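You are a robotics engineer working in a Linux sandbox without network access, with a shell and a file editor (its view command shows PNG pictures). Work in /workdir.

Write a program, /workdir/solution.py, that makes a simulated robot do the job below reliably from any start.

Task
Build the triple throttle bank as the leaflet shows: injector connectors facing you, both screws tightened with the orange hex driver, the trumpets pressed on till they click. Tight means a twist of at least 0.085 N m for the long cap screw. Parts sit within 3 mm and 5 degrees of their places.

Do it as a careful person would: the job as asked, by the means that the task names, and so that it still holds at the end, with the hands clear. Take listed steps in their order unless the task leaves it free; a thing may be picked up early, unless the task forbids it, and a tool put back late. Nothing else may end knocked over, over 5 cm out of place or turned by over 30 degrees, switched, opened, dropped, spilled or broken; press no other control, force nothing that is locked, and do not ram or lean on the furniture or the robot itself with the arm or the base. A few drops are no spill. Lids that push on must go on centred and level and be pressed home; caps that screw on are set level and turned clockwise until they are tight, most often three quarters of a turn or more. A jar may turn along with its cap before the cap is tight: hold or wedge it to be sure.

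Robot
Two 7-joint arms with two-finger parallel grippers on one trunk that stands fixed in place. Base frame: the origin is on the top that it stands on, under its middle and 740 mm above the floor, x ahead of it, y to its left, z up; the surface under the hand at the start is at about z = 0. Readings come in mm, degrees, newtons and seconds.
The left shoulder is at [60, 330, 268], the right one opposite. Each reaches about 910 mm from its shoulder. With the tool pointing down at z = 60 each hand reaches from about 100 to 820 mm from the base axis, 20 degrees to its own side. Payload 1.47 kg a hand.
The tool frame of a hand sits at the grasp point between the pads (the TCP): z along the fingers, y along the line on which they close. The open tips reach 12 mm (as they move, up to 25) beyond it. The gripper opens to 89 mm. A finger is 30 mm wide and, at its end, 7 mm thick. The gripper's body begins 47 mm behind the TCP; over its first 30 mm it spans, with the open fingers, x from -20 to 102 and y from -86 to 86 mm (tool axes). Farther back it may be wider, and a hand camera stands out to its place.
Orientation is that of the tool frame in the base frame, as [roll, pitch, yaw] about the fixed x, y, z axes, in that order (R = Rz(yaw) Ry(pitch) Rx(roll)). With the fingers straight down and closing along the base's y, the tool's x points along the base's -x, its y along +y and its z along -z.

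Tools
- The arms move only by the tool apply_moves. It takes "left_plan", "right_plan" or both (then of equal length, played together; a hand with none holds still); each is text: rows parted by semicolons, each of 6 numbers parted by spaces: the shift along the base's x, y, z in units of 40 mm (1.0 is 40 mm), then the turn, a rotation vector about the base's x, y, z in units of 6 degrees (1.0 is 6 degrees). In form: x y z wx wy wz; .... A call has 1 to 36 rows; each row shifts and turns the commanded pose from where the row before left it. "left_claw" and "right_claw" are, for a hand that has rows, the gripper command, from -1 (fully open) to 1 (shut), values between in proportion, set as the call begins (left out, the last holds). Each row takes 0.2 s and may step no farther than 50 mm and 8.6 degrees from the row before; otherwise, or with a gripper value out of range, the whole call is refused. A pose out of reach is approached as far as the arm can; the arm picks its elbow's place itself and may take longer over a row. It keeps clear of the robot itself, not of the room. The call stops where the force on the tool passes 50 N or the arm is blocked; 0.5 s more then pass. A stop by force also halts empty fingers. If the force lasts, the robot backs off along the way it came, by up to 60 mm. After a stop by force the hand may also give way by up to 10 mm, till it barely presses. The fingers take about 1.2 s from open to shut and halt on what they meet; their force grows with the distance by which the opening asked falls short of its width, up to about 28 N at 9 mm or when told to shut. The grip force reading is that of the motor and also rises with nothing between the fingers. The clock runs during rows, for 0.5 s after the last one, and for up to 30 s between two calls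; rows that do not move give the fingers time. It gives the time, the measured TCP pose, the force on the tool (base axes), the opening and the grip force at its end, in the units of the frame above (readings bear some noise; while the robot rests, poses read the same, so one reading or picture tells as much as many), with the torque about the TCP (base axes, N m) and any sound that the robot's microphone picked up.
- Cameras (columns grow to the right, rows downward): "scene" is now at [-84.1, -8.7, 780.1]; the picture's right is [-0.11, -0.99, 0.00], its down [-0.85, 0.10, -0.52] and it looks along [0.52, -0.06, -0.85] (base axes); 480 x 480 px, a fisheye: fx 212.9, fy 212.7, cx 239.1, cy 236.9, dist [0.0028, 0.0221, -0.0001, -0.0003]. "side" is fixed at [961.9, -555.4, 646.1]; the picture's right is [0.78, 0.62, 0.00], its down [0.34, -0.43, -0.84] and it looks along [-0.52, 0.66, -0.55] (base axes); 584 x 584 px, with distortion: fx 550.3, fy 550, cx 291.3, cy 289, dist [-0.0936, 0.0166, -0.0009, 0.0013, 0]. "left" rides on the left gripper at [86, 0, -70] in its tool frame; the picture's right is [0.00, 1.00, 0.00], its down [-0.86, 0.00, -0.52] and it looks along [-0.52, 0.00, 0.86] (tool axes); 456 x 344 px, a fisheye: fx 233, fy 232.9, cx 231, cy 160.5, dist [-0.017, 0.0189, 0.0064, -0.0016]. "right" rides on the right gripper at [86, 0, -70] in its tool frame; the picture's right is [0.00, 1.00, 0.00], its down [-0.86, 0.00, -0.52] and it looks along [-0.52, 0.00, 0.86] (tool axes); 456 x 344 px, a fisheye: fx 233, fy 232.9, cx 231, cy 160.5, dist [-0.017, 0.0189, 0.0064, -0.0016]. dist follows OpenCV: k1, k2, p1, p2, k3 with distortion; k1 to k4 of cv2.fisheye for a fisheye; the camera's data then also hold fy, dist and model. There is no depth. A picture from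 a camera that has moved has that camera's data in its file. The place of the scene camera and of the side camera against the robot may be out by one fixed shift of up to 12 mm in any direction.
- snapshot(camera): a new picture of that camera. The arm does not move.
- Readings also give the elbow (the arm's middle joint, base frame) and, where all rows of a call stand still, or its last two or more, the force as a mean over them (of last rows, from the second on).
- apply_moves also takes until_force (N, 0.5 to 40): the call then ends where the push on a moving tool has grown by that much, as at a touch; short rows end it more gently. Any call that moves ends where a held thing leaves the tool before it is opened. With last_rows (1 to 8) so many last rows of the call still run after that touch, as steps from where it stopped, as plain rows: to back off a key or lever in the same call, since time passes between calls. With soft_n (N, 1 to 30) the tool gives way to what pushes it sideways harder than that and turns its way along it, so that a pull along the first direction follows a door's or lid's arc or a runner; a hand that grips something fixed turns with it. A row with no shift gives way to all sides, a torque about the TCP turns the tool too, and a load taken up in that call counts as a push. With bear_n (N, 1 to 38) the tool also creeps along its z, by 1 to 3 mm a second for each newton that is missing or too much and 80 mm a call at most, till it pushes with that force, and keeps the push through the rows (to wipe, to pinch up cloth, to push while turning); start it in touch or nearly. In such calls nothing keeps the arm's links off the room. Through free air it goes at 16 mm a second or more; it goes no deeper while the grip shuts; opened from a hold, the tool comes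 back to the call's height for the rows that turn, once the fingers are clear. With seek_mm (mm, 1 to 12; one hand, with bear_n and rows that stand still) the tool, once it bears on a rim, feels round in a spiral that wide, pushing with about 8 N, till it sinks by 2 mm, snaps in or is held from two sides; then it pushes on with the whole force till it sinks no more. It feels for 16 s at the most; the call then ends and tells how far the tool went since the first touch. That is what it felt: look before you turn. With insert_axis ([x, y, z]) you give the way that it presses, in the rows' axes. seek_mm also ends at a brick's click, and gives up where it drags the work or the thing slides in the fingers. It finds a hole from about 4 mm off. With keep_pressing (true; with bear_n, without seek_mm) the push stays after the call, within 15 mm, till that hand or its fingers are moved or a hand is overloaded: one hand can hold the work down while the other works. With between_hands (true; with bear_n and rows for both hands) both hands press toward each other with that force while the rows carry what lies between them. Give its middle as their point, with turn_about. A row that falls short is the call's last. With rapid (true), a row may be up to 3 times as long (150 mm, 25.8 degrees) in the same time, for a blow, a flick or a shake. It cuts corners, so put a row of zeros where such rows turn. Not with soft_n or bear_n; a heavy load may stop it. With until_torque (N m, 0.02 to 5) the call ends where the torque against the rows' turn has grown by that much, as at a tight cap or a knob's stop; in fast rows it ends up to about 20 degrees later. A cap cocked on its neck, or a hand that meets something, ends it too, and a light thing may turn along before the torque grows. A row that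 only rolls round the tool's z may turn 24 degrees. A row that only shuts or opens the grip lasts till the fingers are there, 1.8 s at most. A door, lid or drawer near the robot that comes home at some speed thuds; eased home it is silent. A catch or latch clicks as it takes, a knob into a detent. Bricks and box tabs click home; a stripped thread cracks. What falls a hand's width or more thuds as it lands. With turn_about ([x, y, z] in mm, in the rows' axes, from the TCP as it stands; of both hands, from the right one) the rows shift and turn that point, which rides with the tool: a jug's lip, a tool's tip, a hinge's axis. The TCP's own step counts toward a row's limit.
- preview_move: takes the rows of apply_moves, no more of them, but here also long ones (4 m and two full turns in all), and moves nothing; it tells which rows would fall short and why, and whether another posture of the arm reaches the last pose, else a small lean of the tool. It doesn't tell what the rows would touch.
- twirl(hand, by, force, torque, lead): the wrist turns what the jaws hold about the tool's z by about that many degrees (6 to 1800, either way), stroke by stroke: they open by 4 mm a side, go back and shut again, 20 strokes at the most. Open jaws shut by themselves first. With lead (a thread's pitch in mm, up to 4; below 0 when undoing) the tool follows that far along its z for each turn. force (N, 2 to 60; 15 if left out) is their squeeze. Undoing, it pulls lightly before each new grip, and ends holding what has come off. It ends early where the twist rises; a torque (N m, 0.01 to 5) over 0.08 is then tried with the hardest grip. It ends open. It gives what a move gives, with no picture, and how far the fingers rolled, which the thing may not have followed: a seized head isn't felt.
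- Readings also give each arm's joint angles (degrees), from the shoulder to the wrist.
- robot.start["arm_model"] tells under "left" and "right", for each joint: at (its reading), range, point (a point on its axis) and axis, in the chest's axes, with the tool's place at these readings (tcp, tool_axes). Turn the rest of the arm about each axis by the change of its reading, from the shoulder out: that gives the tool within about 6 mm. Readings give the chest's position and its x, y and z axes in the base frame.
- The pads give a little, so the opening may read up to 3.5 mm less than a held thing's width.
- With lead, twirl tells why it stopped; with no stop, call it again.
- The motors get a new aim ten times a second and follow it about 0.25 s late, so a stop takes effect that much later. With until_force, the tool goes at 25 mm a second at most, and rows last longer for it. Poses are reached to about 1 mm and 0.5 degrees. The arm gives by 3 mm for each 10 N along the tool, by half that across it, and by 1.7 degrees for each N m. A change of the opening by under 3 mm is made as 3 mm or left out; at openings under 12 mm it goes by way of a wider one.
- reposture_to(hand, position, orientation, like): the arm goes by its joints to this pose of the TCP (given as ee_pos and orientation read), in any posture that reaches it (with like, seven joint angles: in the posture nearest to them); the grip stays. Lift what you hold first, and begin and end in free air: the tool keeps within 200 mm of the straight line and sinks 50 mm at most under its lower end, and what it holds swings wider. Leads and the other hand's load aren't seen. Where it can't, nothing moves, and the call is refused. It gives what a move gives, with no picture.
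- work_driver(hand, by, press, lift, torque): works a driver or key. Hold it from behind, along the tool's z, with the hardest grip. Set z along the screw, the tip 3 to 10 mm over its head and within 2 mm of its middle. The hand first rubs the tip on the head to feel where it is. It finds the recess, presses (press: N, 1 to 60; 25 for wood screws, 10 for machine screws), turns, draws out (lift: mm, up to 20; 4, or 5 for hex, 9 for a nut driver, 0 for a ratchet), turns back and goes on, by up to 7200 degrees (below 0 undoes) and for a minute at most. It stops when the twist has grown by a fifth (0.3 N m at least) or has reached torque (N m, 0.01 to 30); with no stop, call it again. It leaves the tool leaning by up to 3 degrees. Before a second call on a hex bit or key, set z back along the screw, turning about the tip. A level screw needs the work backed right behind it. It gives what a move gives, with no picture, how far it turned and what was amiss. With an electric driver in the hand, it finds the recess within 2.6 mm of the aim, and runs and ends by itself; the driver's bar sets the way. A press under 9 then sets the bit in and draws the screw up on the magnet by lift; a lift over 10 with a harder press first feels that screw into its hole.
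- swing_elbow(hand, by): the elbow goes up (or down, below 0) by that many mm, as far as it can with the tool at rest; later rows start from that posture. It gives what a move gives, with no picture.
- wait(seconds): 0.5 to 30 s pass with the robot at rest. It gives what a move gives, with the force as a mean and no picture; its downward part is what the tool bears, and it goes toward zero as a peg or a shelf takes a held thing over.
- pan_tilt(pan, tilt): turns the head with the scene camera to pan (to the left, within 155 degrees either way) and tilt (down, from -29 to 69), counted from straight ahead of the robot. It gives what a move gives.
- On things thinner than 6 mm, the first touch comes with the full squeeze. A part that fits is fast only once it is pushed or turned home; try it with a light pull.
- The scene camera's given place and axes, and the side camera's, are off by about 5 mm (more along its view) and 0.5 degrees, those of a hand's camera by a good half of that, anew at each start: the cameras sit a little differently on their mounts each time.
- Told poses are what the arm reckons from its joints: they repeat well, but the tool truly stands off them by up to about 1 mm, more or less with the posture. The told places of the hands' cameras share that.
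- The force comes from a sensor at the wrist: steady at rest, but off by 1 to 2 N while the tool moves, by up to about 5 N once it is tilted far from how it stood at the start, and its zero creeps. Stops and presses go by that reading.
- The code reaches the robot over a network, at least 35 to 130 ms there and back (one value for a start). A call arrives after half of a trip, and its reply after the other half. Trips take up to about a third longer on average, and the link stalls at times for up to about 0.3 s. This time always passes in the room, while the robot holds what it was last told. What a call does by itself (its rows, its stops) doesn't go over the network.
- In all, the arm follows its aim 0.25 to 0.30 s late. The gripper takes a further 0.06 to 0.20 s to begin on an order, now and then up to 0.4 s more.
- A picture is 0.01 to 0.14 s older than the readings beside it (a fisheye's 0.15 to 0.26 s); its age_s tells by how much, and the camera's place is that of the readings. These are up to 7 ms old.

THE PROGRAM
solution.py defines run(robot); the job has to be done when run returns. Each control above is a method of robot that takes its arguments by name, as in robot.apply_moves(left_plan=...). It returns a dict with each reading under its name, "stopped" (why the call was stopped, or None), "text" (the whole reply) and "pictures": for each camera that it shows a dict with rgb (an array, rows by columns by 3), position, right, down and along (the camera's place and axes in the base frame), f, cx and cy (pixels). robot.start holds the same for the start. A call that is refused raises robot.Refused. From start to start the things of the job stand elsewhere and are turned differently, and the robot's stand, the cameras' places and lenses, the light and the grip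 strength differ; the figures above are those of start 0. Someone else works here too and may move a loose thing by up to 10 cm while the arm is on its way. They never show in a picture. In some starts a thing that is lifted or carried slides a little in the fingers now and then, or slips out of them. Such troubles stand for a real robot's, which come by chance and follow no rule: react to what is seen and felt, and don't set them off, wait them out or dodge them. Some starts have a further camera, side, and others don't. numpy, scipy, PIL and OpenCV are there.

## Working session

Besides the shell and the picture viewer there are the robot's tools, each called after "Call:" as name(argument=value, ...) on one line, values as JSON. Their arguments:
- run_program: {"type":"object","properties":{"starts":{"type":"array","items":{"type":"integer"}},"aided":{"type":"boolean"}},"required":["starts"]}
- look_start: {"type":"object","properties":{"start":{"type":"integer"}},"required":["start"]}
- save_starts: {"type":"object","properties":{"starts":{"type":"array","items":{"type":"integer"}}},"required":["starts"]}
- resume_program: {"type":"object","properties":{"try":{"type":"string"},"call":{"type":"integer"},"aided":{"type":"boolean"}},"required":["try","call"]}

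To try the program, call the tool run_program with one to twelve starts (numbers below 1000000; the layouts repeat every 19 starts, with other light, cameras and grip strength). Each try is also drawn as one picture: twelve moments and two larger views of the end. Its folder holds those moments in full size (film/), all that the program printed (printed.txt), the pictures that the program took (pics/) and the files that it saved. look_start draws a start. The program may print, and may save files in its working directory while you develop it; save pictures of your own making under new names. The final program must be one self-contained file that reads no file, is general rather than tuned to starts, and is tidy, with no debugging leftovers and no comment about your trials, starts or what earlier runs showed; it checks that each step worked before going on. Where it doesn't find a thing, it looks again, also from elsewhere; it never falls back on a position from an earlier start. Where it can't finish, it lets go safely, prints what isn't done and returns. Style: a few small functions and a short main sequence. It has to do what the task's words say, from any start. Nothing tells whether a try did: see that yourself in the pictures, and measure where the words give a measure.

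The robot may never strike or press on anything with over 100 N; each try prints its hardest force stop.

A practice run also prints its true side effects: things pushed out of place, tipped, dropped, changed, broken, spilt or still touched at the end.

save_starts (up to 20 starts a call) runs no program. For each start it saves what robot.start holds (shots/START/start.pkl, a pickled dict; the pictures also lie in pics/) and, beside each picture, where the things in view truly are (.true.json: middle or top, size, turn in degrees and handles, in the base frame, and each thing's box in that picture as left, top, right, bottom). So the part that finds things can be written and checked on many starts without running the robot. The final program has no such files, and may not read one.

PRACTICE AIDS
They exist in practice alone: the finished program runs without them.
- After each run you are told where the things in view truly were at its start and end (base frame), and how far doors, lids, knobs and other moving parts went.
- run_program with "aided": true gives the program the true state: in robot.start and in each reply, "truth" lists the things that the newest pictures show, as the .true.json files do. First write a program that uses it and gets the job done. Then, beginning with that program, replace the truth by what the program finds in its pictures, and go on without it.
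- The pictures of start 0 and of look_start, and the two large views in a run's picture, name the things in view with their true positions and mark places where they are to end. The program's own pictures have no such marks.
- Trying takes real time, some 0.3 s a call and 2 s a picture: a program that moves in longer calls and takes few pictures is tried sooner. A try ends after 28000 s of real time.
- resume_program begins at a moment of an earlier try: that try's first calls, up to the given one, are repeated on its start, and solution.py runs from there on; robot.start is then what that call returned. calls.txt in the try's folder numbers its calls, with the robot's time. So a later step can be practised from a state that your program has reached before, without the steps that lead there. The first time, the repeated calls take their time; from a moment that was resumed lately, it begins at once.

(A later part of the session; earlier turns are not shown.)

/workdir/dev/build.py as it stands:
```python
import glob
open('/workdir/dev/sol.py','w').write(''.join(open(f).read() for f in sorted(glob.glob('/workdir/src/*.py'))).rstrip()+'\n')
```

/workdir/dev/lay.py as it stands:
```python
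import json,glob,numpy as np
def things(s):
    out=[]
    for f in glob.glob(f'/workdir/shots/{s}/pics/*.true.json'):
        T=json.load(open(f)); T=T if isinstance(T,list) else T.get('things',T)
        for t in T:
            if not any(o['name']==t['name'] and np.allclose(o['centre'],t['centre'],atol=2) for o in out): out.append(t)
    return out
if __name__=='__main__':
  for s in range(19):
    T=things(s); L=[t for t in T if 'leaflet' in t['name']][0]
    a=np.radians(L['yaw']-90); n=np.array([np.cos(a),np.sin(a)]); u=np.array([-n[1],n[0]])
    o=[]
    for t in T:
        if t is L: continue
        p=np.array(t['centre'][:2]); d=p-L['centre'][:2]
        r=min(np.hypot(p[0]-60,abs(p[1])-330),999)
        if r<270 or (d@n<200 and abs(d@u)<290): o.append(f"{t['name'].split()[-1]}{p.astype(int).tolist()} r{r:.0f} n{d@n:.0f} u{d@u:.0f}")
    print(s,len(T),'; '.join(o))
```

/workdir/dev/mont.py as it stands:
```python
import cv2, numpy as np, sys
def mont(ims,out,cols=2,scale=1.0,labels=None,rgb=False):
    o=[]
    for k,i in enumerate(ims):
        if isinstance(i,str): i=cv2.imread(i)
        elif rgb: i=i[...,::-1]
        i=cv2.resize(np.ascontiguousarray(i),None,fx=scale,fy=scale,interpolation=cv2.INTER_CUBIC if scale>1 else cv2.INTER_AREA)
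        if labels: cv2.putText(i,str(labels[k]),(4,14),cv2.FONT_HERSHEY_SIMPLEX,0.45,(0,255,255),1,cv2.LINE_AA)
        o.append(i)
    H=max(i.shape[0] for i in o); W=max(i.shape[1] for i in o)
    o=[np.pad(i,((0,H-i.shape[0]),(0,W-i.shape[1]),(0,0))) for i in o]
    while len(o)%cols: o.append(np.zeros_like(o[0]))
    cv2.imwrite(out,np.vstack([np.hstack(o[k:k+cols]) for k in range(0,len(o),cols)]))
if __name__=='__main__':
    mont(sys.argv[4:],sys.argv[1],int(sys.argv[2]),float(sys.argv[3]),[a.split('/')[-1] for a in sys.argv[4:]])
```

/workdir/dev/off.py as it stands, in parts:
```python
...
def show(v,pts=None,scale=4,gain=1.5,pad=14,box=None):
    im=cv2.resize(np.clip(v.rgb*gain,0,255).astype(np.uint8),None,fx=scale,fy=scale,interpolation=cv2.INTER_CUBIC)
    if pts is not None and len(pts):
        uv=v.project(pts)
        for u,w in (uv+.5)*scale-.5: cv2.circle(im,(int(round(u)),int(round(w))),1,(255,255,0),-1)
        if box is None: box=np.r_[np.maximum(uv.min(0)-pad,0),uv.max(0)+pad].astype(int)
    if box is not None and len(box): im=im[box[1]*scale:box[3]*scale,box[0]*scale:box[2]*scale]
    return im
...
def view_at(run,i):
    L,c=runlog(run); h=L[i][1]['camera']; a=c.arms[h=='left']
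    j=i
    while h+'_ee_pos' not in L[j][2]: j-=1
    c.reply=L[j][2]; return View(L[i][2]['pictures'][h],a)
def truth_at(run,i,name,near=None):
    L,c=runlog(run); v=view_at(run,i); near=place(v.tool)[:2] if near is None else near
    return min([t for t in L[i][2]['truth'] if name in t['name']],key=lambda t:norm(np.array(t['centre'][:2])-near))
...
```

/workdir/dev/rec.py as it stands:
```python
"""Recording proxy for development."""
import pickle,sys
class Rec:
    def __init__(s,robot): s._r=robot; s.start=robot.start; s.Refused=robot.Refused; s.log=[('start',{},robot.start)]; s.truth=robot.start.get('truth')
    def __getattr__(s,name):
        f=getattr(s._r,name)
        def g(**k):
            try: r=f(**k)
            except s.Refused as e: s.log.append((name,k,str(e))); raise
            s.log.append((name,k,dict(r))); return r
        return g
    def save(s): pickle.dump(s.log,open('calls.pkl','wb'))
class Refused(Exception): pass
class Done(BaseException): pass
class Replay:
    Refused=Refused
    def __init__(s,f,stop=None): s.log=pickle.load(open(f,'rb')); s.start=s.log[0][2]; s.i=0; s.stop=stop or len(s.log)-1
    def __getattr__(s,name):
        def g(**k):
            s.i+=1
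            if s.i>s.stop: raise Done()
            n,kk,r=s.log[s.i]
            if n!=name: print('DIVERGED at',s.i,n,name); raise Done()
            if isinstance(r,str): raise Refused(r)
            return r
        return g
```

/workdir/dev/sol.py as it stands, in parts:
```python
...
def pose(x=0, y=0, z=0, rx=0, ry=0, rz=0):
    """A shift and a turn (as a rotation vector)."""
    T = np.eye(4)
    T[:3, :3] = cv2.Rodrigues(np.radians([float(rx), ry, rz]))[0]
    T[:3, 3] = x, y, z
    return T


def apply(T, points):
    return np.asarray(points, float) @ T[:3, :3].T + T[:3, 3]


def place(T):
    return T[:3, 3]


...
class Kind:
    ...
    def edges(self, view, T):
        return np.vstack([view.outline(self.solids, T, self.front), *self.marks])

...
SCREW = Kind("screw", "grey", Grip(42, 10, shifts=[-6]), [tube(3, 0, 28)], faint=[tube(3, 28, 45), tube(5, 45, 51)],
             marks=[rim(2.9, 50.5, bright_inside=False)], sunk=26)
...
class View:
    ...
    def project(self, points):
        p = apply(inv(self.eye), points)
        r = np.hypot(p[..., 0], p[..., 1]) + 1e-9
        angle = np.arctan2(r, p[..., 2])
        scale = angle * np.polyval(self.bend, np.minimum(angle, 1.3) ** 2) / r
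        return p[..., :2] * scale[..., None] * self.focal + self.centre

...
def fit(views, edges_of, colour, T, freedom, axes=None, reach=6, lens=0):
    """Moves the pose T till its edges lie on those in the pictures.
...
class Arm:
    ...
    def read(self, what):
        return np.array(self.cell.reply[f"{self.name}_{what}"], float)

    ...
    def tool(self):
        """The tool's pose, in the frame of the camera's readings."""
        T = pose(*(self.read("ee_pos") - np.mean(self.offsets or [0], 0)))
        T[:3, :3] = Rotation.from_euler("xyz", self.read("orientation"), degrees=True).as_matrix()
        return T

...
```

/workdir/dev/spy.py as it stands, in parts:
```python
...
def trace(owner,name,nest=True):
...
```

```bash
cd /workdir/dev; sh() { sed -n "${2}p" ../runs/049_start$1/trace.txt | sed "s/^ *//; s/{'until_force': \([0-9]*\)}/uf\1/; s/{'[a-z]*_claw': \(.\{3,4\}\)[0-9]*}/claw\1/; s/ apply / /" | cut -c1-${3:-170}; echo; }; sh 27 148,175; sh 27 292,322; sh 30 150,168
```

```text
#77 99s r [600.4 -117.3 27.8 h60.0] F [ 0.1  0.4 -0.3] w 33.6 uf8 
#78 100s r [600.3 -118.7 28.9 h60.0] F [ 0.6  0.  -0.2] w 33.6 uf8 
#79 101s r [599.2 -118.5 29.0 h60.0] F [0.1 0.2 0.3] w 33.6 uf8 
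#80 102s r [600.3 -117.7 27.9 h60.0] F [0.7 0.6 0. ] w 33.6 uf8 
#81 104s r [599.8 -118.0 28.3 h60.0] F [ 0.6 -0.1  0.3] w 21.1 claw0.53 
#83 look TRUE seal [600.0, -117.0, 6.0] y-31.0 t0
= fit_part () seal[599.8 -118.1 -0.0 h0.0] s1.00 -> seal[599.8 -118.1 -0.0 h0.0] s0.92
> check_hold right
#86 HELD seal err(tool) [ 1.1 -0.1 -0.3] tilt 0 dyaw  w 21.1
SLIDE red [-0.2  0.1 -0.3] tilt 0.0 s0.88
< check_hold 
REFUSED apply_moves {'right_plan': '0.00000 0.00000 0.08333 0.00000 0.00000 0.00000;0.00000 0.00000 0.08333 0.00000 0.00000 0.00000;0.00000 0.00000 0.08333 0.00000 0.0000
! take the seal has shifted in the fingers
! fetch the seal has shifted in the fingers
PRINT Trouble: the seal has shifted in the fingers.
> recover 
#87 109s r [600.2 -118.2 92.2 h59.9] F [0.2 0.2 0.2] w 21.1  
> put_back right
> resting_place right
< resting_place seal[490.0 -450.0 0.0 h0.0] s1.00
#88 111s repos r [600.4 -117.6 150.8 h60.0] F [ 0.3 -0.2  0. ] w 21.1  
#89 112s repos r [488.9 -450.3 149.6 h60.0] F [ 0.7  0.2 -0.2] w 21.1  
#90 113s repos r [490.3 -449.1 107.7 h60.0 t0.3] F [0.3 0.9 0.3] w 21.1  
> check_hold right
#92 HELD seal err(tool) [0.4 0.6 0.8] tilt 0 dyaw  w 21.1
SLIDE red [-0.3  0.1 -0.2] tilt 0.0 s0.92
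< check_hold 
#93 118s r [490.0 -450.9 42.4 h60.0] F [0.4 0.7 0. ] w 21.1 uf5 

#166 look
= fit_part () seal[537.2 -72.7 -0.0 h0.0] s1.00 -> seal[537.0 -73.3 -0.0 h0.0] s0.41
< close_in seal[537.0 -73.3 -0.0 h0.0] s0.41
> take right seal[537.0 -73.3 -0.0 h0.0] s0.41 [-0.0 -0.0 28.5 h30.0]
#167 205s r [537.1 -73.5 47.2 h30.1] F [0.4 0.5 0.1] w 34.4 uf8 
#168 206s r [537.1 -72.2 28.0 h30.1] F [0.1 0.6 0.3] w 34.4 uf8 
#169 207s r [537.2 -73.7 27.8 h30.1] F [0.1 0.9 0. ] w 34.4 uf8 
#170 208s r [537.2 -73.7 29.2 h30.1] F [-0.2  0.9 -0.3] w 34.4 uf8 
#171 209s r [537.2 -73.6 29.1 h30.1] F [ 0.1  0.7 -0.3] w 34.4 uf8 
#172 210s r [537.5 -72.6 28.9 h30.1] F [ 0.3  0.3 -0.4] w 20.4 claw0.53 
#174 look
= fit_part () seal[537.0 -73.3 -0.0 h0.0] s0.41 -> seal[537.9 -73.1 -0.0 h0.0] s0.46
#175 212s r [537.3 -72.8 38.5 h30.1] F [ 0.5  0.1 -0.1] w 20.4  
#176 214s r [537.0 -72.8 108.3 h30.1] F [0.  0.8 0.2] w 20.4  
< fetch right
> offer right [0.0 0.0 48.0 h0.0] 3
#177 216s repos r [449.5 75.1 120.2 h15.0] F [ 0.4  0.2 -0.4] w 20.4  
#178 217s r [449.4 73.9 97.1 h15.0] F [0.5 0.7 0.5] w 20.4 uf8 
> check_hold right
#180 HELD seal err(tool) [-20.2  76.   23.2] tilt 0 dyaw  w 20.4
! check_hold the seal slipped out of the fingers
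! offer the seal slipped out of the fingers
> seen_at right seal [0.0 0.0 48.0 h0.0]
#182 look
= fit_body () [449.8 73.7 -0.0 h-0.2] -> ([449.8 73.8 -0.0 h-0.2] 0.85)
= fit_part () seal[449.8 73.8 48.0 h-0.2] s1.00 -> seal[449.5 74.1 47.3 h-0.2] s0.34
! seen_at the seal is not in its place
PRINT Trouble: the seal is not in its place.
> recover 
#183 222s r [449.8 74.4 158.1 h15.0] F [-0.2  0.5 -0.5] w 20.4  
> fetch  seal

> check_hold right
#83 HELD seal err(tool) [-0.2 -1.1  1.1] tilt 0 dyaw  w 21.2
SLIDE red [-0.3  0.   0.8] tilt 0.0 s0.93
< check_hold 
= fit_body () [449.6 -75.5 0.0 h-0.0] -> ([449.6 -75.5 0.0 h-0.0] 0.81)
< offer [449.4 -155.1 76.5 h-0.2]
> feel_in right [449.4 -155.1 76.5 h-0.2] 3 6
#84 110s r [449.2 -155.1 83.7 h-0.1] F [-0.3 -0.3  0. ] w 21.2 uf8 
> check_hold right
#87 HELD seal err(tool) [-0.9 -0.6 -0.6] tilt 0 dyaw  w 21.2
SLIDE red [-0.3  0.  -0.7] tilt 0.0 s0.97
< check_hold 
REFUSED apply_moves {'right_plan': '0.00000 0.00000 -0.03214 0.00000 0.00000 0.00000;0.00000 0.00000 -0.03214 0.00000 0.00000 0.00000;0.00000 0.00000 -0.03214 0.00000 0.0
! feel_in the seal has shifted in the fingers
PRINT Trouble: the seal has shifted in the fingers.
> recover 
#88 115s r [450.0 -155.4 136.4 h-0.1] F [ 0.  -0.3 -0.1] w 21.2  
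> put_back right
> resting_place right
```

```bash
cd /workdir/dev; sh() { sed -n "${2}p" ../runs/049_start$1/trace.txt | sed "s/^ *//; s/{'until_force': \([0-9]*\)}/uf\1/; s/{'[a-z]*_claw': \(.\{3,4\}\)[0-9]*}/claw\1/; s/ apply / /" | cut -c1-${3:-170}; echo; }; sh 32 20,53; sh 32 900,922;  sh 32 952,973; sh 32 1635,1675
```

```text
#23 31s repos r [424.7 -157.4 161.6 h70.0] F [ 0.1 -0.1  0. ] w 89.0  
#25 look
#26 35s repos r [387.5 -34.4 118.5 h-0.2] F [ 0.  -0.3  0. ] w 89.0  
#28 look
= fit_body (    ) [451.4 -124.4 0.0 h0.3] -> ([451.4 -124.6 0.0 h0.1] 0.88)
= fit_body (    ) [451.4 -124.6 0.0 h0.1] -> ([451.4 -124.6 0.0 h0.1] 0.88)
#29 39s repos r [421.6 -469.3 320.5 h0.1] F [ 0.1 -0.2 -0.2] w 89.0  
#30 40s repos l [400.0 419.8 299.6 h-0.1] F [-0.2  0.1 -0.1] w 89.0  
#32 look
#33 43s repos l [558.7 421.3 300.1 h0.0] F [-0.2 -0.1 -0.2] w 89.0  
#35 look
#36 46s repos l [560.3 102.4 299.6 h0.1] F [-0.2  0.1 -0.2] w 89.0  
#38 look
#39 50s repos l [399.8 100.1 299.6 h-0.1] F [-0.3  0.1 -0.2] w 89.0  
#41 look
= fit_body () [328.0 8.0 0.0 h-12.0] -> ([326.3 5.6 -0.0 h-13.3] 0.31)
= fit_body () [224.0 50.0 0.0 h129.0] -> ([221.2 48.6 -0.0 h128.3] 0.40)
= fit_body () [458.0 -116.0 0.0 h0.0] -> ([455.6 -117.3 -0.0 h-0.0] 0.70)
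= fit_body () [452.0 -114.0 0.0 h0.0] -> ([449.8 -116.6 -0.0 h-0.1] 0.65)
#42 53s repos l [385.5 -207.2 117.5 h0.0 t0.4] F [ 0.2  0.1 -0.5] w 89.0  
#44 look
#45 57s repos l [423.0 -82.9 161.0 h-69.9] F [-0.2  0.1 -0.3] w 89.0  
#47 look
#48 61s repos l [411.7 -116.2 198.4 h0.0] F [-0.1  0.2 -0.4] w 89.0  
#50 look
#51 64s repos l [423.1 -149.5 160.9 h70.1] F [ 0.1  0.  -0.3] w 89.0  
#53 look
#54 68s repos l [386.4 -26.1 118.4 h0.2] F [ 0.1 -0.1  0. ] w 89.0  
#56 look
= fit_body (    ) [449.8 -116.6 -0.0 h-0.1] -> ([450.7 -121.0 -0.0 h0.2] 0.30)
= fit_body (    ) [450.7 -121.0 -0.0 h0.2] -> ([450.4 -122.7 -0.0 h0.2] 0.37)
PRINT Trouble: the throttle body is not seen clearly.
> recover 
#57 71s repos l [420.1 469.7 319.5 h-0.0] F [-0.1 -0.2  0.1] w 89.0  

> take left screw[489.8 103.2 4.0 h0.0] s1.00 [5.2 -3.0 66.9 h-30.0]
#577 664s l [495.9 100.5 71.8 h-30.0] F [-0.2  0.1 -0.4] w 22.4 uf8 
#578 664s l [494.8 99.4 70.7 h-30.1] F [-0.2  0.3 -0.5] w 22.4 uf8 
#579 665s l [494.9 100.3 71.4 h-30.1] F [-0.2  0.4 -0.5] w 22.4 uf8 
#580 667s l [494.8 100.3 71.7 h-30.1] F [-0.2  0.2 -0.2] w 9.9 claw1.0 
#582 look TRUE screw [490.0, 103.0, 30.0] y90.0 t0
= fit_part () screw[489.8 103.2 4.0 h0.0] s1.00 -> screw[488.6 103.7 4.0 h0.0] s0.88
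#583 669s l [494.9 100.3 81.2 h-30.1] F [-0.2  0.2 -1.1] w 9.9  
#584 670s l [495.1 100.3 151.3 h-30.1] F [-0.1  0.2 -0.7] w 9.9  
< fetch left
> offer left [25.0 -40.0 56.5 h0.0] 38.50
#585 672s repos l [419.2 331.7 149.1 h-0.1] F [ 0.   0.5 -1.1] w 9.9  
#586 674s repos l [534.1 103.8 202.9 h-5.2 t14.3] F [ 0.   0.2 -0.6] w 9.9  
#587 676s repos l [481.6 -163.4 203.0 h-0.2] F [ 0.   0.4 -0.6] w 9.9  
#588 678s l [481.1 -165.7 179.4 h-0.2] F [-0.2  0.4 -0.6] w 9.9 uf8 
> check_hold left
#590 HELD screw err(tool) [ 2.1  0.2 -0.6] tilt 0 dyaw  w 9.9
SLIDE grey [ 2.8 -0.1 -4. ] tilt 3.5 s0.70
< check_hold 
! offer the screw has slid askew in the fingers
PRINT Trouble: the screw has slid askew in the fingers.
> recover 
#591 681s l [480.9 -165.3 240.2 h-0.2] F [-0.2  0.3 -0.8] w 9.9  

> take left screw[489.9 103.1 4.0 h0.0] s1.00 [5.2 -3.0 66.9 h-30.0]
#609 706s l [495.6 100.4 70.7 h-30.1] F [-0.2  0.3 -0.3] w 22.1 uf8 
#610 707s l [495.5 100.4 70.9 h-30.1] F [-0.2  0.4 -0.3] w 22.1 uf8 
#611 709s l [495.5 100.4 70.8 h-30.1] F [-0.1  0.4 -0.3] w 9.6 claw1.0 
#613 look TRUE screw [490.0, 103.0, 30.0] y91.0 t0
= fit_part () screw[489.9 103.1 4.0 h0.0] s1.00 -> screw[489.2 103.7 4.0 h0.0] s0.83
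#614 711s l [495.2 100.4 80.8 h-30.1] F [ 0.   0.3 -0.4] w 9.6  
#615 712s l [495.6 100.3 151.1 h-30.1] F [ 0.1  0.4 -0.3] w 9.6  
< fetch left
> offer left [25.0 -40.0 56.5 h0.0] 38.50
#616 714s repos l [419.0 330.7 149.4 h0.0] F [-0.2  0.1 -0.5] w 9.6  
#617 716s repos l [533.6 103.6 202.2 h-5.1 t14.3] F [ 0.1  0.5 -0.7] w 9.6  
#618 718s repos l [480.9 -163.5 200.8 h-0.4] F [-0.1  0.4 -0.7] w 9.6  
#619 720s l [482.4 -165.1 179.8 h-0.4] F [ 0.1  0.4 -0.6] w 9.6 uf8 
> check_hold left
#621 HELD screw err(tool) [ 0.7  0.5 -0.3] tilt 1 dyaw  w 9.6
SLIDE grey [ 2.8 -0.1 -4.2] tilt 3.5 s0.79
< check_hold 
! offer the screw has slid askew in the fingers
PRINT Trouble: the screw has slid askew in the fingers.
> recover 
#622 723s l [482.1 -164.9 240.8 h-0.4] F [-0.2  0.3 -0.8] w 9.6  

#1069 1667s l [281.8 233.0 77.8 h-45.0] F [-0.5  0.7 -0.6] w 65.3 uf8 
#1070 1668s l [281.9 233.0 77.8 h-45.0] F [-0.4  0.7 -0.7] w 65.3 uf8 
#1072 look TRUE trumpet [281.0, 233.0, 23.0] y37.0 t0
= fit_part () trumpet[281.4 232.6 -0.0 h0.0] s0.89 -> trumpet[281.0 233.0 -0.0 h0.0] s0.98
< close_in trumpet[281.0 233.0 -0.0 h0.0] s0.98
> take left trumpet[281.0 233.0 -0.0 h0.0] s0.98 [-0.0 0.0 50.0 h-45.0]
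#1073 1670s l [280.3 232.0 77.8 h-45.0] F [-0.3  0.6 -1. ] w 65.3 uf8 
#1074 1670s l [280.4 232.0 77.9 h-45.0] F [-0.3  0.5 -1. ] w 65.3 uf8 
#1075 1671s l [281.3 233.4 77.7 h-44.9] F [-0.2  0.6 -0.9] w 65.3 uf8 
#1076 1672s l [281.2 233.4 77.7 h-45.0] F [-0.2  0.6 -0.9] w 65.3 uf8 
#1077 1672s l [281.2 233.4 77.7 h-45.0] F [-0.2  0.7 -0.9] w 65.3 uf8 
#1078 1674s l [281.0 232.4 50.7 h-44.9] F [-0.4  0.7 -0.8] w 65.3 uf8 
#1079 1675s l [280.8 232.5 50.5 h-45.0] F [-0.2  0.6 -0.8] w 65.3 uf8 
#1080 1676s l [280.8 232.5 50.6 h-45.0] F [-0.3  0.5 -0.9] w 65.3 uf8 
#1081 1676s l [280.7 233.4 49.4 h-45.0] F [-0.2  0.7 -0.8] w 65.3 uf8 
#1082 1677s l [280.8 233.4 49.5 h-45.0] F [-0.3  0.7 -0.7] w 65.3 uf8 
#1083 1679s l [281.4 232.6 49.6 h-45.0] F [-0.3  0.6 -0.9] w 53.1 claw1.0 
#1085 look TRUE trumpet [281.0, 233.0, 23.0] y37.0 t0
= fit_part () trumpet[281.0 233.0 -0.0 h0.0] s0.98 -> trumpet[280.9 232.6 0.0 h0.0] s0.97
#1086 1681s l [281.0 232.9 59.7 h-45.0] F [-0.7  0.6 -1.5] w 53.1  
#1087 1683s l [281.4 232.5 130.0 h-45.0] F [-0.1  0.4 -1.1] w 53.1  
< fetch left
> offer left [-50.0 80.0 76.0 h0.0] 7.50
! offer the left hand has no free way to [400. -44. 173.]
PRINT Trouble: the left hand has no free way to [400. -44. 173.].
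> recover 
#1088 1686s l [280.9 233.0 190.2 h-45.0] F [-0.3  0.5 -1.8] w 53.1  
> put_back left
> resting_place left
< resting_place trumpet[400.0 390.0 0.0 h-0.0] s1.00
#1089 1688s repos l [400.4 391.2 129.2 h-45.2] F [-0.1  0.5 -1.4] w 53.1  
> check_hold left
#1091 HELD trumpet err(tool) [-0.3 -0.2 -0.4] tilt 0 dyaw  w 53.1
SLIDE blue [ 0.1 -0.1 -0.6] tilt 0.0 s0.97
< check_hold 
#1092 1692s l [399.7 389.5 63.4 h-45.2] F [-0.3  0.7 -1.3] w 53.1 uf5 
#1093 1696s l [399.5 389.5 49.3 h-45.2 t0.3] F [-0.2  0.6 -0.3] w 53.1 uf3 {'stopped': "stopped in row 16 (left hand): the force on the tool changed by as much as was ask
> let_go left 85
#1094 1697s l [399.5 389.5 49.2 h-45.2 t0.3] F [-0.4  0.5 -0.7] w 62.7 claw-0.4 
#1095 1700s l [400.2 389.4 134.4 h-45.2 t0.3] F [-0.3  0.5 -1.2] w 62.7  
> fetch  trumpet
```

```bash
cd /workdir/dev; cat off.py; for s in 27 28 30 31 32; do echo == $s; grep -B1 -E "SLIDE (grey|orange|black)" ../runs/049_start$s/trace.txt | grep -v "^--" | sed 's/^ *//; s/dyaw.*//; s/HELD//; s/err(tool)//' | paste -sd' ' | sed 's/ #/\n#/g' | cut -c1-230; done
```

```text
import sys,pickle; sys.path.insert(0,'/workdir/dev')
import build
from sol import *
from mont import mont
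from lay import things
np.set_printoptions(precision=1,suppress=True,linewidth=170)
def load(f): return pickle.load(open(f,'rb'))
class FakeArm:
    def __init__(s): s.lens_fix=np.eye(4)
def views(f):
    arms={'left':FakeArm(),'right':FakeArm()}; out=[]
    for d in load(f):
        h=d['cam']
        if h not in arms: continue
        a=arms[h]; a.tool=pose(*d[h+'_pos']); a.tool[:3,:3]=d[h+'_R']; a.width=d[h+'_w']
        v=View(d,a); v.tag=d['tag']; v.hand=h; out.append(v)
    return out
def show(v,pts=None,scale=4,gain=1.5,pad=14,box=None):
    im=cv2.resize(np.clip(v.rgb*gain,0,255).astype(np.uint8),None,fx=scale,fy=scale,interpolation=cv2.INTER_CUBIC)
    if pts is not None and len(pts):
        uv=v.project(pts)
        for u,w in (uv+.5)*scale-.5: cv2.circle(im,(int(round(u)),int(round(w))),1,(255,255,0),-1)
        if box is None: box=np.r_[np.maximum(uv.min(0)-pad,0),uv.max(0)+pad].astype(int)
    if box is not None and len(box): im=im[box[1]*scale:box[3]*scale,box[0]*scale:box[2]*scale]
    return im
from rec import Replay,Done
import sol
def replay(run,fn=None,stop=None):
    r=Replay(f'/workdir/runs/{run}/calls.pkl',stop); V=[]; c=Cell(r); old=Arm.look
    def look(s):
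        v=old(s); v.i=r.i; v.hand=s.name; V.append(v); return v
    Arm.look=look
    try: (fn or Cell.survey)(c)
    except Done: pass
    finally: Arm.look=old
    return c,V
def closeups(f):
    out={}
    for name,p,h,tool,pic,fix in load(f):
        a=FakeArm(); a.lens_fix=fix; a.tool=tool; a.width=88.7
        out.setdefault(name,(p,[]))[1].append(View(pic,a))
    return out
import glob,functools
@functools.lru_cache(4)
def runlog(run):
    d=sorted(glob.glob(f'/workdir/runs/{run}*'))[0]
    return load(d+'/calls.pkl'),load(d+'/cell.pkl')
def view_at(run,i):
    L,c=runlog(run); h=L[i][1]['camera']; a=c.arms[h=='left']
    j=i
    while h+'_ee_pos' not in L[j][2]: j-=1
    c.reply=L[j][2]; return View(L[i][2]['pictures'][h],a)
def truth_at(run,i,name,near=None):
    L,c=runlog(run); v=view_at(run,i); near=place(v.tool)[:2] if near is None else near
    return min([t for t in L[i][2]['truth'] if name in t['name']],key=lambda t:norm(np.array(t['centre'][:2])-near))
def overlay(v,p,scale=5,**k): return show(v,apply(p.pose,p.kind.edges(v,p.pose).mean(1)),scale,**k)
def cell_at(run,i=None):
    L,c=runlog(run); K={(k.name,k.frame.round(1).tobytes()):k for b in vars(sol).values() if isinstance(b,Kind) for k in [b,*b.fallen]}
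    fix=lambda p: p and p._replace(kind=K[p.kind.name,p.kind.frame.round(1).tobytes()])
    c.parts=[fix(p) for p in c.parts]; c.built=[fix(p) for p in c.built]
    for a in c.arms: a.held=fix(a.held)
    if i: c.reply=L[i][2]
    c.update_obstacles(); return c
== 27
#655  screw  [ 1.6 -0.2 -0.3] tilt 1  SLIDE grey [ 2.5  0.2 -3.3] tilt 3.0 s0.75
#659  screw  [ 0.5 -0.6  2.8] tilt 2  SLIDE grey [-4.7  0.4  2.9] tilt -5.6 s0.69
#700  screw  [ 1.2 -1.  -0.1] tilt 0  SLIDE grey [ 2.   0.4 -3.3] tilt 2.5 s0.74
#733  screw  [ 2.4 -1.5 -0.3] tilt 1  SLIDE grey [ 0.6 -0.8  0.1] tilt 0.7 s0.84
#765  driver  [ 0.7 -0.9 -0.3] tilt 0  SLIDE orange [-0.  -0.  -0.7] tilt -0.0 s1.00 SLIDE black [-0.2  0.   0. ] tilt -0.1 s0.74 SLIDE orange [-0.  -0.   0.1] tilt -0.0 s1.00 SLIDE black [-0. -0. -0.] tilt -0.0 s0.74
#785  driver  [ 0.1 -1.1  0.1] tilt 1  SLIDE orange [-0.  -0.  -0.3] tilt -0.0 s1.00 SLIDE black [-1.7 -0.4 -0. ] tilt -1.0 s0.71 SLIDE orange [-0.  -0.   0.4] tilt -0.0 s1.00 SLIDE black [-0.2 -0.  -0. ] tilt -0.1 s0.73
#810  driver  [ 0.3 -0.8 -1. ] tilt 1  SLIDE orange [ 0.  -0.  -1.4] tilt 0.0 s0.90 SLIDE black [-1.8 -0.6 -0.1] tilt -1.1 s0.71 SLIDE orange [ 0.  -0.   0.4] tilt 0.0 s0.95 SLIDE black [-0.2 -0.  -0. ] tilt -0.1 s0.71
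== 28
#527  screw  [ 1.4  0.1 -0.5] tilt 0  SLIDE grey [ 0.8 -0.   0.1] tilt 0.9 s0.79
#552  screw  [ 0.2 -0.3 -0.1] tilt 1  SLIDE grey [ 0.4 -0.5 -1. ] tilt 0.4 s0.80
#583  driver  [-0.5  1.1 -0. ] tilt 0  SLIDE orange [-0.   0.   0.3] tilt -0.0 s0.95 SLIDE black [-0.2 -0.1 -0. ] tilt -0.1 s0.69 SLIDE orange [-0.  0.  0.] tilt -0.0 s0.95 SLIDE black [-0. -0. -0.] tilt -0.0 s0.67
#607  driver  [-0.5  1.3 -1.3] tilt 2  SLIDE orange [-0.   0.  -1.4] tilt 0.0 s0.85 SLIDE black [-3.7  0.7 -0.1] tilt -2.3 s0.77 SLIDE orange [-0.   0.   1.1] tilt -0.0 s0.95 SLIDE black [-0.4 -0.  -0. ] tilt -0.3 s0.74
#619  driver  [-0.4  0.8 -1.5] tilt 1  SLIDE orange [ 0.  0. -0.] tilt 0.0 s1.00 SLIDE black [ 0.3 -0.3  0. ] tilt 0.2 s0.68 SLIDE orange [-0.   0.  -0.1] tilt -0.0 s1.00 SLIDE black [ 0. -0.  0.] tilt 0.0 s0.68
#628  driver  [-0.2  1.4 -1.3] tilt 0  SLIDE orange [-0.   0.  -0.6] tilt -0.0 s1.00 SLIDE black [-1.9  0.  -0.1] tilt -1.2 s0.76 SLIDE orange [0.  0.  0.5] tilt 0.0 s1.00 SLIDE black [-0.6 -0.  -0. ] tilt -0.3 s0.70
#631  driver  [-0.3  0.8 -1.2] tilt 1  SLIDE orange [-0.   0.   0.5] tilt -0.0 s0.95 SLIDE black [0.8 0.5 0.1] tilt 0.5 s0.74 SLIDE orange [-0.   0.  -0.3] tilt -0.0 s0.95 SLIDE black [0.1 0.  0. ] tilt 0.0 s0.74
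#662  driver  [-0.3  0.8 -0.6] tilt 1  SLIDE orange [-0.  -0.  -0.9] tilt -0.0 s1.00 SLIDE black [ 0.3 -0.7 -0. ] tilt 0.2 s0.73 SLIDE orange [-0.  0. -0.] tilt -0.0 s1.00 SLIDE black [ 0.1 -0.  -0. ] tilt 0.0 s0.75
#685  driver  [-0.1  0.9  0. ] tilt 1  SLIDE orange [ 0.  -0.  -0.1] tilt 0.0 s1.00 SLIDE black [-1.1  0.1 -0. ] tilt -0.7 s0.71 SLIDE orange [ 0.  -0.   0.3] tilt 0.0 s1.00 SLIDE black [-0.1  0.  -0. ] tilt -0.1 s0.71
== 30
#635  screw  [ 0.3  0.8 -0.3] tilt 1  SLIDE grey [ 0.8  0.4 -0.5] tilt 0.9 s0.67
#768  screw  [-0.1  0.3  0.2] tilt 0  SLIDE grey [-0.4 -0.1 -0.4] tilt -0.5 s0.76
#795  driver  [ 0.4  0.  -0.9] tilt 0  SLIDE orange [-0.  -0.   0.3] tilt -0.0 s1.00 SLIDE black [ 0.1 -0.   0. ] tilt 0.1 s0.71 SLIDE orange [-0. -0. -0.] tilt -0.0 s1.00 SLIDE black [ 0. -0.  0.] tilt 0.0 s0.71
#809  driver  [-0.7  0.3  3.1] tilt 1  SLIDE orange [-0.   0.   3.4] tilt -0.0 s1.00 SLIDE black [-1.6 -0.  -0. ] tilt -0.9 s0.61 SLIDE orange [-0.  -0.   0.6] tilt -0.0 s0.96 SLIDE black [-0.2 -0.  -0. ] tilt -0.1 s0.63
#824  driver  [-0.9  0.2  2.3] tilt 1  SLIDE orange [-0.  -0.   3.1] tilt -0.0 s0.88 SLIDE black [-2.4  0.1 -0.1] tilt -1.4 s0.70 SLIDE orange [ 0.  -0.  -0.3] tilt 0.0 s0.94 SLIDE black [-0.5 -0.  -0. ] tilt -0.3 s0.73
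#842  driver  [-0.5  0.3 -1.1] tilt 0  SLIDE orange [-0.  -0.   0.1] tilt 0.0 s0.88 SLIDE black [-0.2 -0.2 -0. ] tilt -0.1 s0.75 SLIDE orange [ 0.  -0.  -0.1] tilt 0.0 s0.91 SLIDE black [0.1 0.  0. ] tilt 0.1 s0.75
#866  driver  [-1.2 -0.2  0.4] tilt 2  SLIDE orange [-0.  -0.   1.1] tilt -0.0 s0.88 SLIDE black [-4.4  0.1 -0.3] tilt -2.6 s0.84 SLIDE orange [ 0.  -0.  -0.2] tilt 0.0 s0.81 SLIDE black [ 0.1 -0.   0. ] tilt 0.1 s0.84
== 31
#500  screw  [ 0.5  0.5 -0.2] tilt 0  SLIDE grey [ 0.7  0.  -1.8] tilt 0.8 s0.77
#539  screw  [0.9 0.2 0.3] tilt 1  SLIDE grey [ 2.3 -0.2 -3.2] tilt 2.8 s0.78
#570  driver  [-0.   1.1 -0.3] tilt 0  SLIDE orange [-0.   0.  -0.2] tilt -0.0 s1.00 SLIDE black [-0.2  0.4 -0. ] tilt -0.1 s0.75 SLIDE orange [-0.   0.   0.1] tilt -0.0 s1.00 SLIDE black [-0.1 -0.  -0. ] tilt -0.0 s0.75
#592  driver  [ 0.6  0.5 -1.5] tilt 1  SLIDE orange [-0.  -0.  -1.2] tilt -0.0 s1.00 SLIDE black [-1.2 -0.9 -0. ] tilt -0.7 s0.71 SLIDE orange [-0.  -0.   0.3] tilt -0.0 s1.00 SLIDE black [-0.1 -0.  -0. ] tilt -0.1 s0.75
#619  driver  [ 0.9  0.3 -1. ] tilt 2  SLIDE orange [-0.   0.  -0.7] tilt -0.0 s1.00 SLIDE black [-2.8  0.5 -0.1] tilt -1.7 s0.71 SLIDE orange [-0.   0.   0.6] tilt -0.0 s1.00 SLIDE black [-0.3  0.  -0. ] tilt -0.2 s0.71
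== 32
#590  screw  [ 2.1  0.2 -0.6] tilt 0  SLIDE grey [ 2.8 -0.1 -4. ] tilt 3.5 s0.70
#595  screw  [ 0.6 -0.2  4.3] tilt 4  SLIDE grey [-2.4 -0.1  4.4] tilt -3.1 s0.75
#621  screw  [ 0.7  0.5 -0.3] tilt 1  SLIDE grey [ 2.8 -0.1 -4.2] tilt 3.5 s0.79
#626  screw  [-0.1 -0.3  4.3] tilt 3  SLIDE grey [-2.  -0.1  4.5] tilt -2.6 s0.74
#652  screw  [ 1.7  1.1 -0. ] tilt 0  SLIDE grey [ 2.6  0.3 -3.3] tilt 3.2 s0.78
#657  screw  [-0.1 -0.   2.8] tilt 3  SLIDE grey [-3.1  0.6  4.2] tilt -3.7 s0.38
#703  screw  [ 0.3 -0.1 -0.2] tilt 1  SLIDE grey [-0.2 -0.3 -0.8] tilt -0.3 s0.71
#729  screw  [ 1.3 -0.1 -0.9] tilt 1  SLIDE grey [ 0.7 -0.4 -1.7] tilt 0.8 s0.76
#757  driver  [ 1.1  0.6 -0.5] tilt 0  SLIDE orange [-0.   0.   0.2] tilt -0.0 s1.00 SLIDE black [-0.4 -0.5 -0. ] tilt -0.2 s0.71 SLIDE orange [-0.   0.   0.4] tilt -0.0 s1.00 SLIDE black [-0.3 -0.1 -0. ] tilt -0.2 s0.74
#778  driver  [0.3 0.2 0.8] tilt 1  SLIDE orange [-0.  0.  2.] tilt -0.0 s0.96 SLIDE black [-1.9  0.6 -0. ] tilt -1.1 s0.70 SLIDE orange [ 0.   0.  -0.3] tilt 0.0 s0.96 SLIDE black [ 0.1 -0.   0. ] tilt 0.0 s0.70
#797  driver  [-0.5  0.2  4.5] tilt 2  SLIDE orange [-0.   0.   5.9] tilt -0.0 s0.80 SLIDE black [-4.8 -0.  -0.2] tilt -2.7 s0.82 SLIDE orange [ 0.   0.  -0.8] tilt 0.0 s0.77 SLIDE black [0.5 0.  0. ] tilt 0.3 s0.77
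#800  driver  [ 0.3  0.1 -0.3] tilt 0  SLIDE orange [0.  0.  0.8] tilt 0.0 s0.56 SLIDE black [-0.3 -0.1 -0. ] tilt -0.2 s0.82 SLIDE orange [-0.  -0.   0.6] tilt -0.0 s0.47 SLIDE black [-0.3 -0.  -0. ] tilt -0.2 s0.77
#833  driver  [ 0.4  0.6 -1.1] tilt 0  SLIDE orange [-0.   0.  -0.5] tilt -0.0 s1.00 SLIDE black [-1.  -0.3 -0. ] tilt -0.6 s0.70 SLIDE orange [-0.   0.   0.2] tilt -0.0 s1.00 SLIDE black [-0.1 -0.  -0. ] tilt -0.0 s0.70
#847  driver  [ 0.6  0.7 -0. ] tilt 0  SLIDE orange [-0.  -0.   0.6] tilt -0.0 s1.00 SLIDE black [ 0.6 -0.1  0. ] tilt 0.4 s0.74 SLIDE orange [-0.  -0.   0.1] tilt -0.0 s1.00 SLIDE black [-0.1  0.  -0. ] tilt -0.1 s0.74
```

```bash
cd /workdir/dev; cat > t37.py <<'EOF'
from off import *
ims=[]
for run,i in (('049_start32',590),('049_start32',652),('049_start32',703),('049_start27',655),('049_start31',539),('049_start28',527)):
    v=view_at(run,i); t=truth_at(run,i,'screw'); T=pose(*t['centre'])@pose(z=-25.5)
    seen,share=fit([v],SCREW.edges,'grey',T,(0.3,0.3,6,0,6,0),v.tool@pose(*apply(inv(v.tool)@T,(0,0,48))),12)
    print(run,i,(place(seen)-place(T)),share)
    pts=apply(T,SCREW.edges(v,T).mean(1)); uv=v.project(pts); box=np.r_[uv.mean(0)-(28,45),uv.mean(0)+(28,45)].astype(int)
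    ims.append(np.vstack([show(v,None,5,1.3,box=box),show(v,pts,5,1.3,box=box)]))
from PIL import Image
Image.fromarray(np.hstack(ims)).save('/workdir/my/t37.png')
EOF
python3 t37.py
```

```text
049_start32 590 [-0.9  0.3  1.1] 0.7454545454545455
049_start32 652 [1.8 0.7 4.7] 0.7962962962962963
049_start32 703 [2.  0.3 4. ] 0.6415094339622641
049_start27 655 [-0.1 -0.4  1.3] 0.75
049_start31 539 [0.2 0.4 1.7] 0.8363636363636363
049_start28 527 [0.  0.1 0.6] 0.8596491228070176
```

View /workdir/my/t37.png

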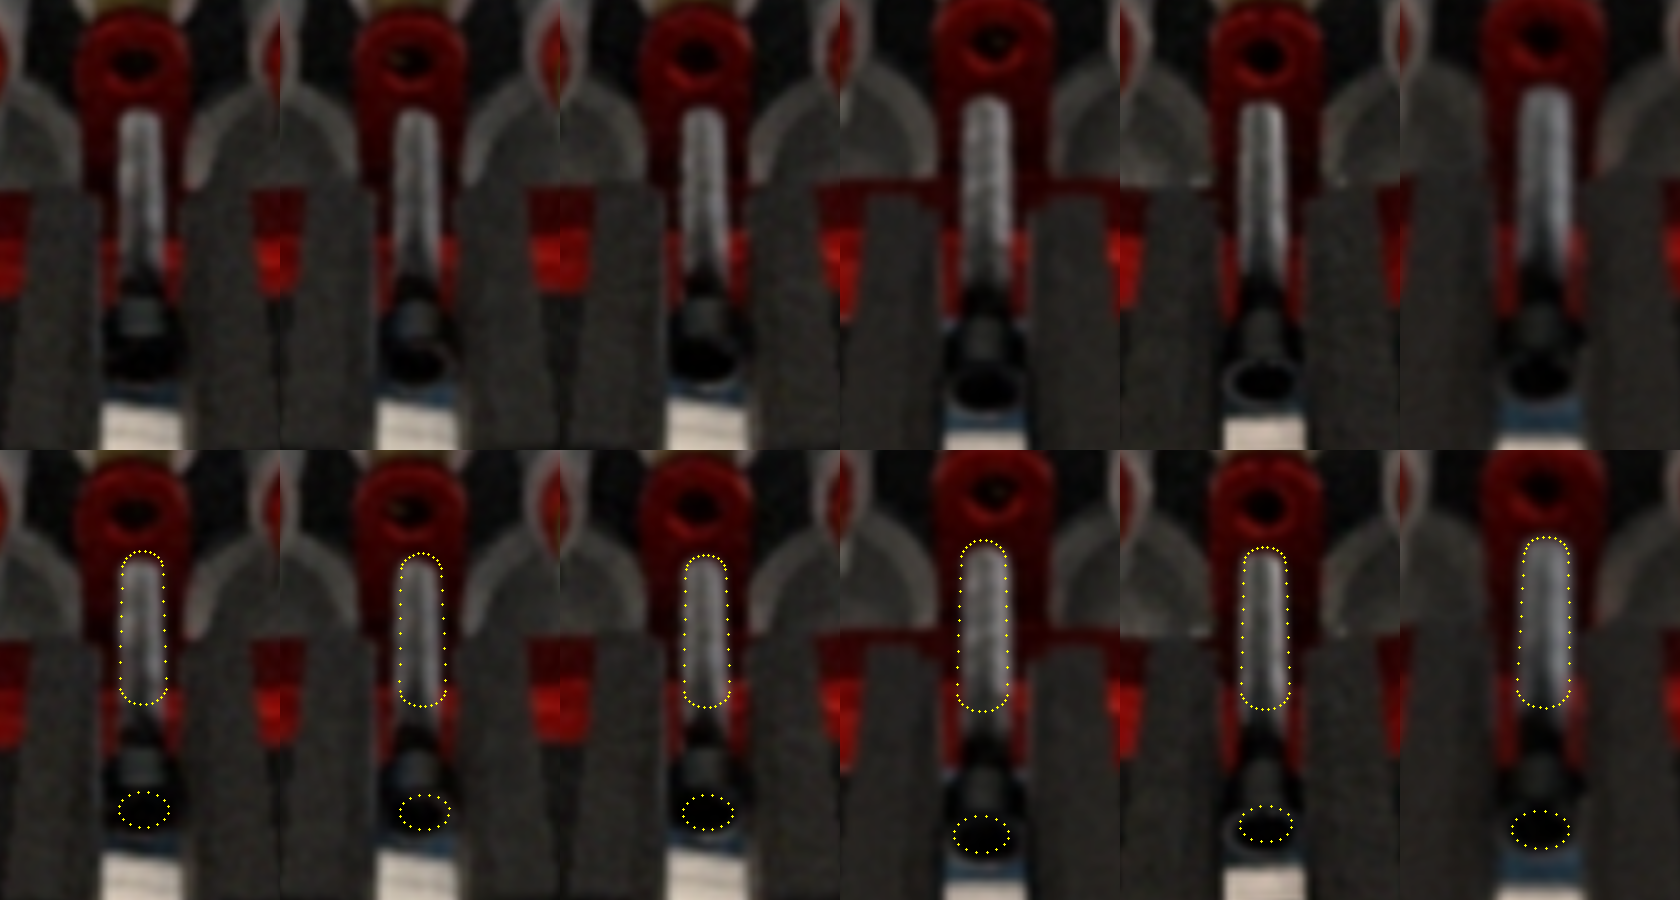

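```bash
cd /workdir/runs; for f in $(ls -d 0[2-4]*/trace.txt); do awk -v f=${f%/*} '/> offer/{o=1} /< offer|! offer/{o=0} o&&/HELD screw/{h=$0; getline; if($0~/SLIDE/){sub(/^ */,"",h); sub(/dyaw.*/,"",h); sub(/HELD screw err\(tool\)/,"",h); sub(/^ *SLIDE grey/,""); print f,h,"|",$0}}' $f; done | sed 's/_start/_/; s/  */ /g' | awk '{print}' | column -c 200 | head -70
```

```text
bash: column: command not found
```

```bash
cd /workdir/runs; python3 - <<'EOF'
import glob,re,numpy as np
for f in sorted(glob.glob('0[2-4]*/trace.txt')):
    if f[:3] in('040','041','042','043','044','045','046','047','048'): continue
    L=open(f).read().split('\n'); o=False
    for i,l in enumerate(L):
        if '> offer' in l: o=True
        if '< offer' in l or '! offer' in l: o=False
        m=re.search(r'HELD (\w+) err\(tool\) \[([^]]*)\] tilt (\d+)',l)
        if o and m and 'SLIDE' in L[i+1] and m[1]!='driver':
            e=np.array(m[2].split(),float); s=re.search(r'\[([^]]*)\] tilt (\S+) s(\S+)',L[i+1]); v=np.array(s[1].split(),float)
            if abs(e[2])>2.2 or int(m[3])>2 or abs(v[0])>2.2 or v[2]>2.2: print(f[:-10],l.split()[0],m[1],e,'tilt',m[3],'|',v,s[2],s[3])
EOF
```

```text
034_start9 #202 seal [-0.8 -0.3  2.6] tilt 0 | [-0.3  0.2  2.6] 0.0 0.85
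034_start9 #317 injector [ 0.4 -1.   0.3] tilt 0 | [ 3.9  0.3 -2.5] 3.9 0.83
035_start16 #335 injector [-2.2  0.5 -0.1] tilt 1 | [ 4.4 -0.2 -2.5] 4.4 0.88
035_start16 #431 injector [ 0.1 -0.6  4. ] tilt 0 | [1.3 0.4 4.5] 1.2 0.85
035_start7 #322 injector [ 0.8  0.5 -0.2] tilt 0 | [-3.4  0.2  2.2] -3.2 0.90
049_start27 #655 screw [ 1.6 -0.2 -0.3] tilt 1 | [ 2.5  0.2 -3.3] 3.0 0.75
049_start31 #539 screw [0.9 0.2 0.3] tilt 1 | [ 2.3 -0.2 -3.2] 2.8 0.78
049_start32 #590 screw [ 2.1  0.2 -0.6] tilt 0 | [ 2.8 -0.1 -4. ] 3.5 0.70
049_start32 #621 screw [ 0.7  0.5 -0.3] tilt 1 | [ 2.8 -0.1 -4.2] 3.5 0.79
049_start32 #652 screw [ 1.7  1.1 -0. ] tilt 0 | [ 2.6  0.3 -3.3] 3.2 0.78
049_start32 #987 trumpet [-0.9  1.6 -0.6] tilt 4 | [ 0.1  1.5 -0.3] 0.0 0.76
```

```bash
cd /workdir/runs; python3 - <<'EOF'
import glob,re,numpy as np,collections
D=collections.defaultdict(list)
for f in sorted(glob.glob('0[2-4]*/trace.txt')):
    if f[:3] in('040','041','042','043','044','045','046','047','048'): continue
    L=open(f).read().split('\n'); st=None; intake=False
    for i,l in enumerate(L):
        if '> take' in l: intake=True; st=None
        if intake and (m:=re.search(r'apply \w \[(\S+) (\S+) (\S+) h([-\d.]+)( t[\d.]+)?\].*claw',l)): tool=np.array(m.groups()[:4],float); lean=float((m[5] or ' t0')[2:])
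        if intake and (m:=re.search(r'= fit_part \(\) (\w+)\[(\S+) (\S+) .*-> \w+\[(\S+) (\S+) ',l)):
            intake=False; a=np.radians(tool[3]); R=np.array([[np.cos(a),np.sin(a)],[np.sin(a),-np.cos(a)]])
            pre=R@(np.array([m[2],m[3]],float)-tool[:2]); post=R@(np.array([m[4],m[5]],float)-tool[:2]); st=(m[1],pre,post) if lean<2 else None
        if st and (m:=re.search(r'HELD (\w+) err\(tool\) \[([^]]*)\] tilt (\d+)',l)):
            e=np.array(m[2].split(),float)[:2]
            if m[1]==st[0] and abs(e).max()<5: true=st[2]+e; D[st[0]].append(np.r_[true-st[1],true-st[2],true[1]])
            st=None
for k,v in D.items():
    v=np.array(v); print(k,len(v),'pre x,y | post x,y | centred y: mean',v.mean(0).round(2),'sd',v.std(0).round(2),'max',abs(v).max(0).round(1))
EOF
```

```text
seal 93 pre x,y | post x,y | centred y: mean [-0.26 -0.12 -0.15 -0.33 -0.1 ] sd [0.79 0.65 0.73 0.9  0.53] max [2.1 1.9 2.1 2.7 1.7]
injector 65 pre x,y | post x,y | centred y: mean [ 0.17 -0.23 -0.28 -0.27 -0.17] sd [0.83 0.59 0.84 0.59 0.59] max [2.4 1.6 3.2 1.5 1.8]
spacer 38 pre x,y | post x,y | centred y: mean [-0.73 -0.24  0.08 -0.45 -0.18] sd [0.71 0.74 0.75 0.77 0.59] max [2.1 1.8 1.6 2.6 1.9]
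rail 27 pre x,y | post x,y | centred y: mean [ 0.08 -0.14 -0.03 -0.18 -0.17] sd [1.07 1.4  1.04 1.41 1.42] max [2.9 4.6 2.8 4.6 5.2]
screw 38 pre x,y | post x,y | centred y: mean [ 0.53 -0.08  1.09 -0.07  0.03] sd [0.73 0.7  0.69 0.66 0.64] max [2.1 1.6 2.5 1.5 1.3]
driver 33 pre x,y | post x,y | centred y: mean [0.53 0.33 0.42 0.18 0.22] sd [1.18 0.85 0.76 0.71 0.58] max [3.  2.5 1.6 1.9 1.3]
trumpet 46 pre x,y | post x,y | centred y: mean [-0.08  0.06 -0.   -0.05  0.06] sd [0.52 0.74 0.55 0.65 0.69] max [1.3 2.2 1.3 1.6 2.1]
```

```bash
cd /workdir/runs; cat > ../dev/pecks.py <<'EOF'
import glob,re,numpy as np,collections,sys
D=collections.defaultdict(list)
for f in sorted(glob.glob('/workdir/runs/0*/trace.txt')):
    if f.split('/')[-2][:3] not in sys.argv[1:]: continue
    L=open(f).read().split('\n'); n=None; back=False
    for l in L:
        if m:=re.search(r'> fetch +(\w+)',l): kind=m[1]
        if '> put_back' in l: back=True
        if '> offer' in l: back=False
        if '> feel_in' in l: n=0
        if n is not None and "'until_force': 6" in l: n+=1
        if n is not None and ('> let_go' in l or '! feel_in' in l): D[kind+' back'*back].append(n if 'let_go' in l else -n); n=None
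for k,v in D.items(): print(k,sorted(collections.Counter(v).items()))
EOF
python3 ../dev/pecks.py 034 035 036 037 038 049
```

```text
seal [(-1, 2), (1, 54)]
injector [(-31, 1), (1, 34), (2, 1), (3, 3), (4, 4), (5, 2), (6, 1)]
spacer [(1, 13), (2, 1), (5, 11), (6, 4)]
rail [(1, 13)]
screw [(1, 26)]
driver back [(1, 24), (2, 1), (13, 2), (14, 1)]
trumpet [(1, 38), (10, 1)]
screw back [(1, 3), (3, 1), (4, 1)]
```

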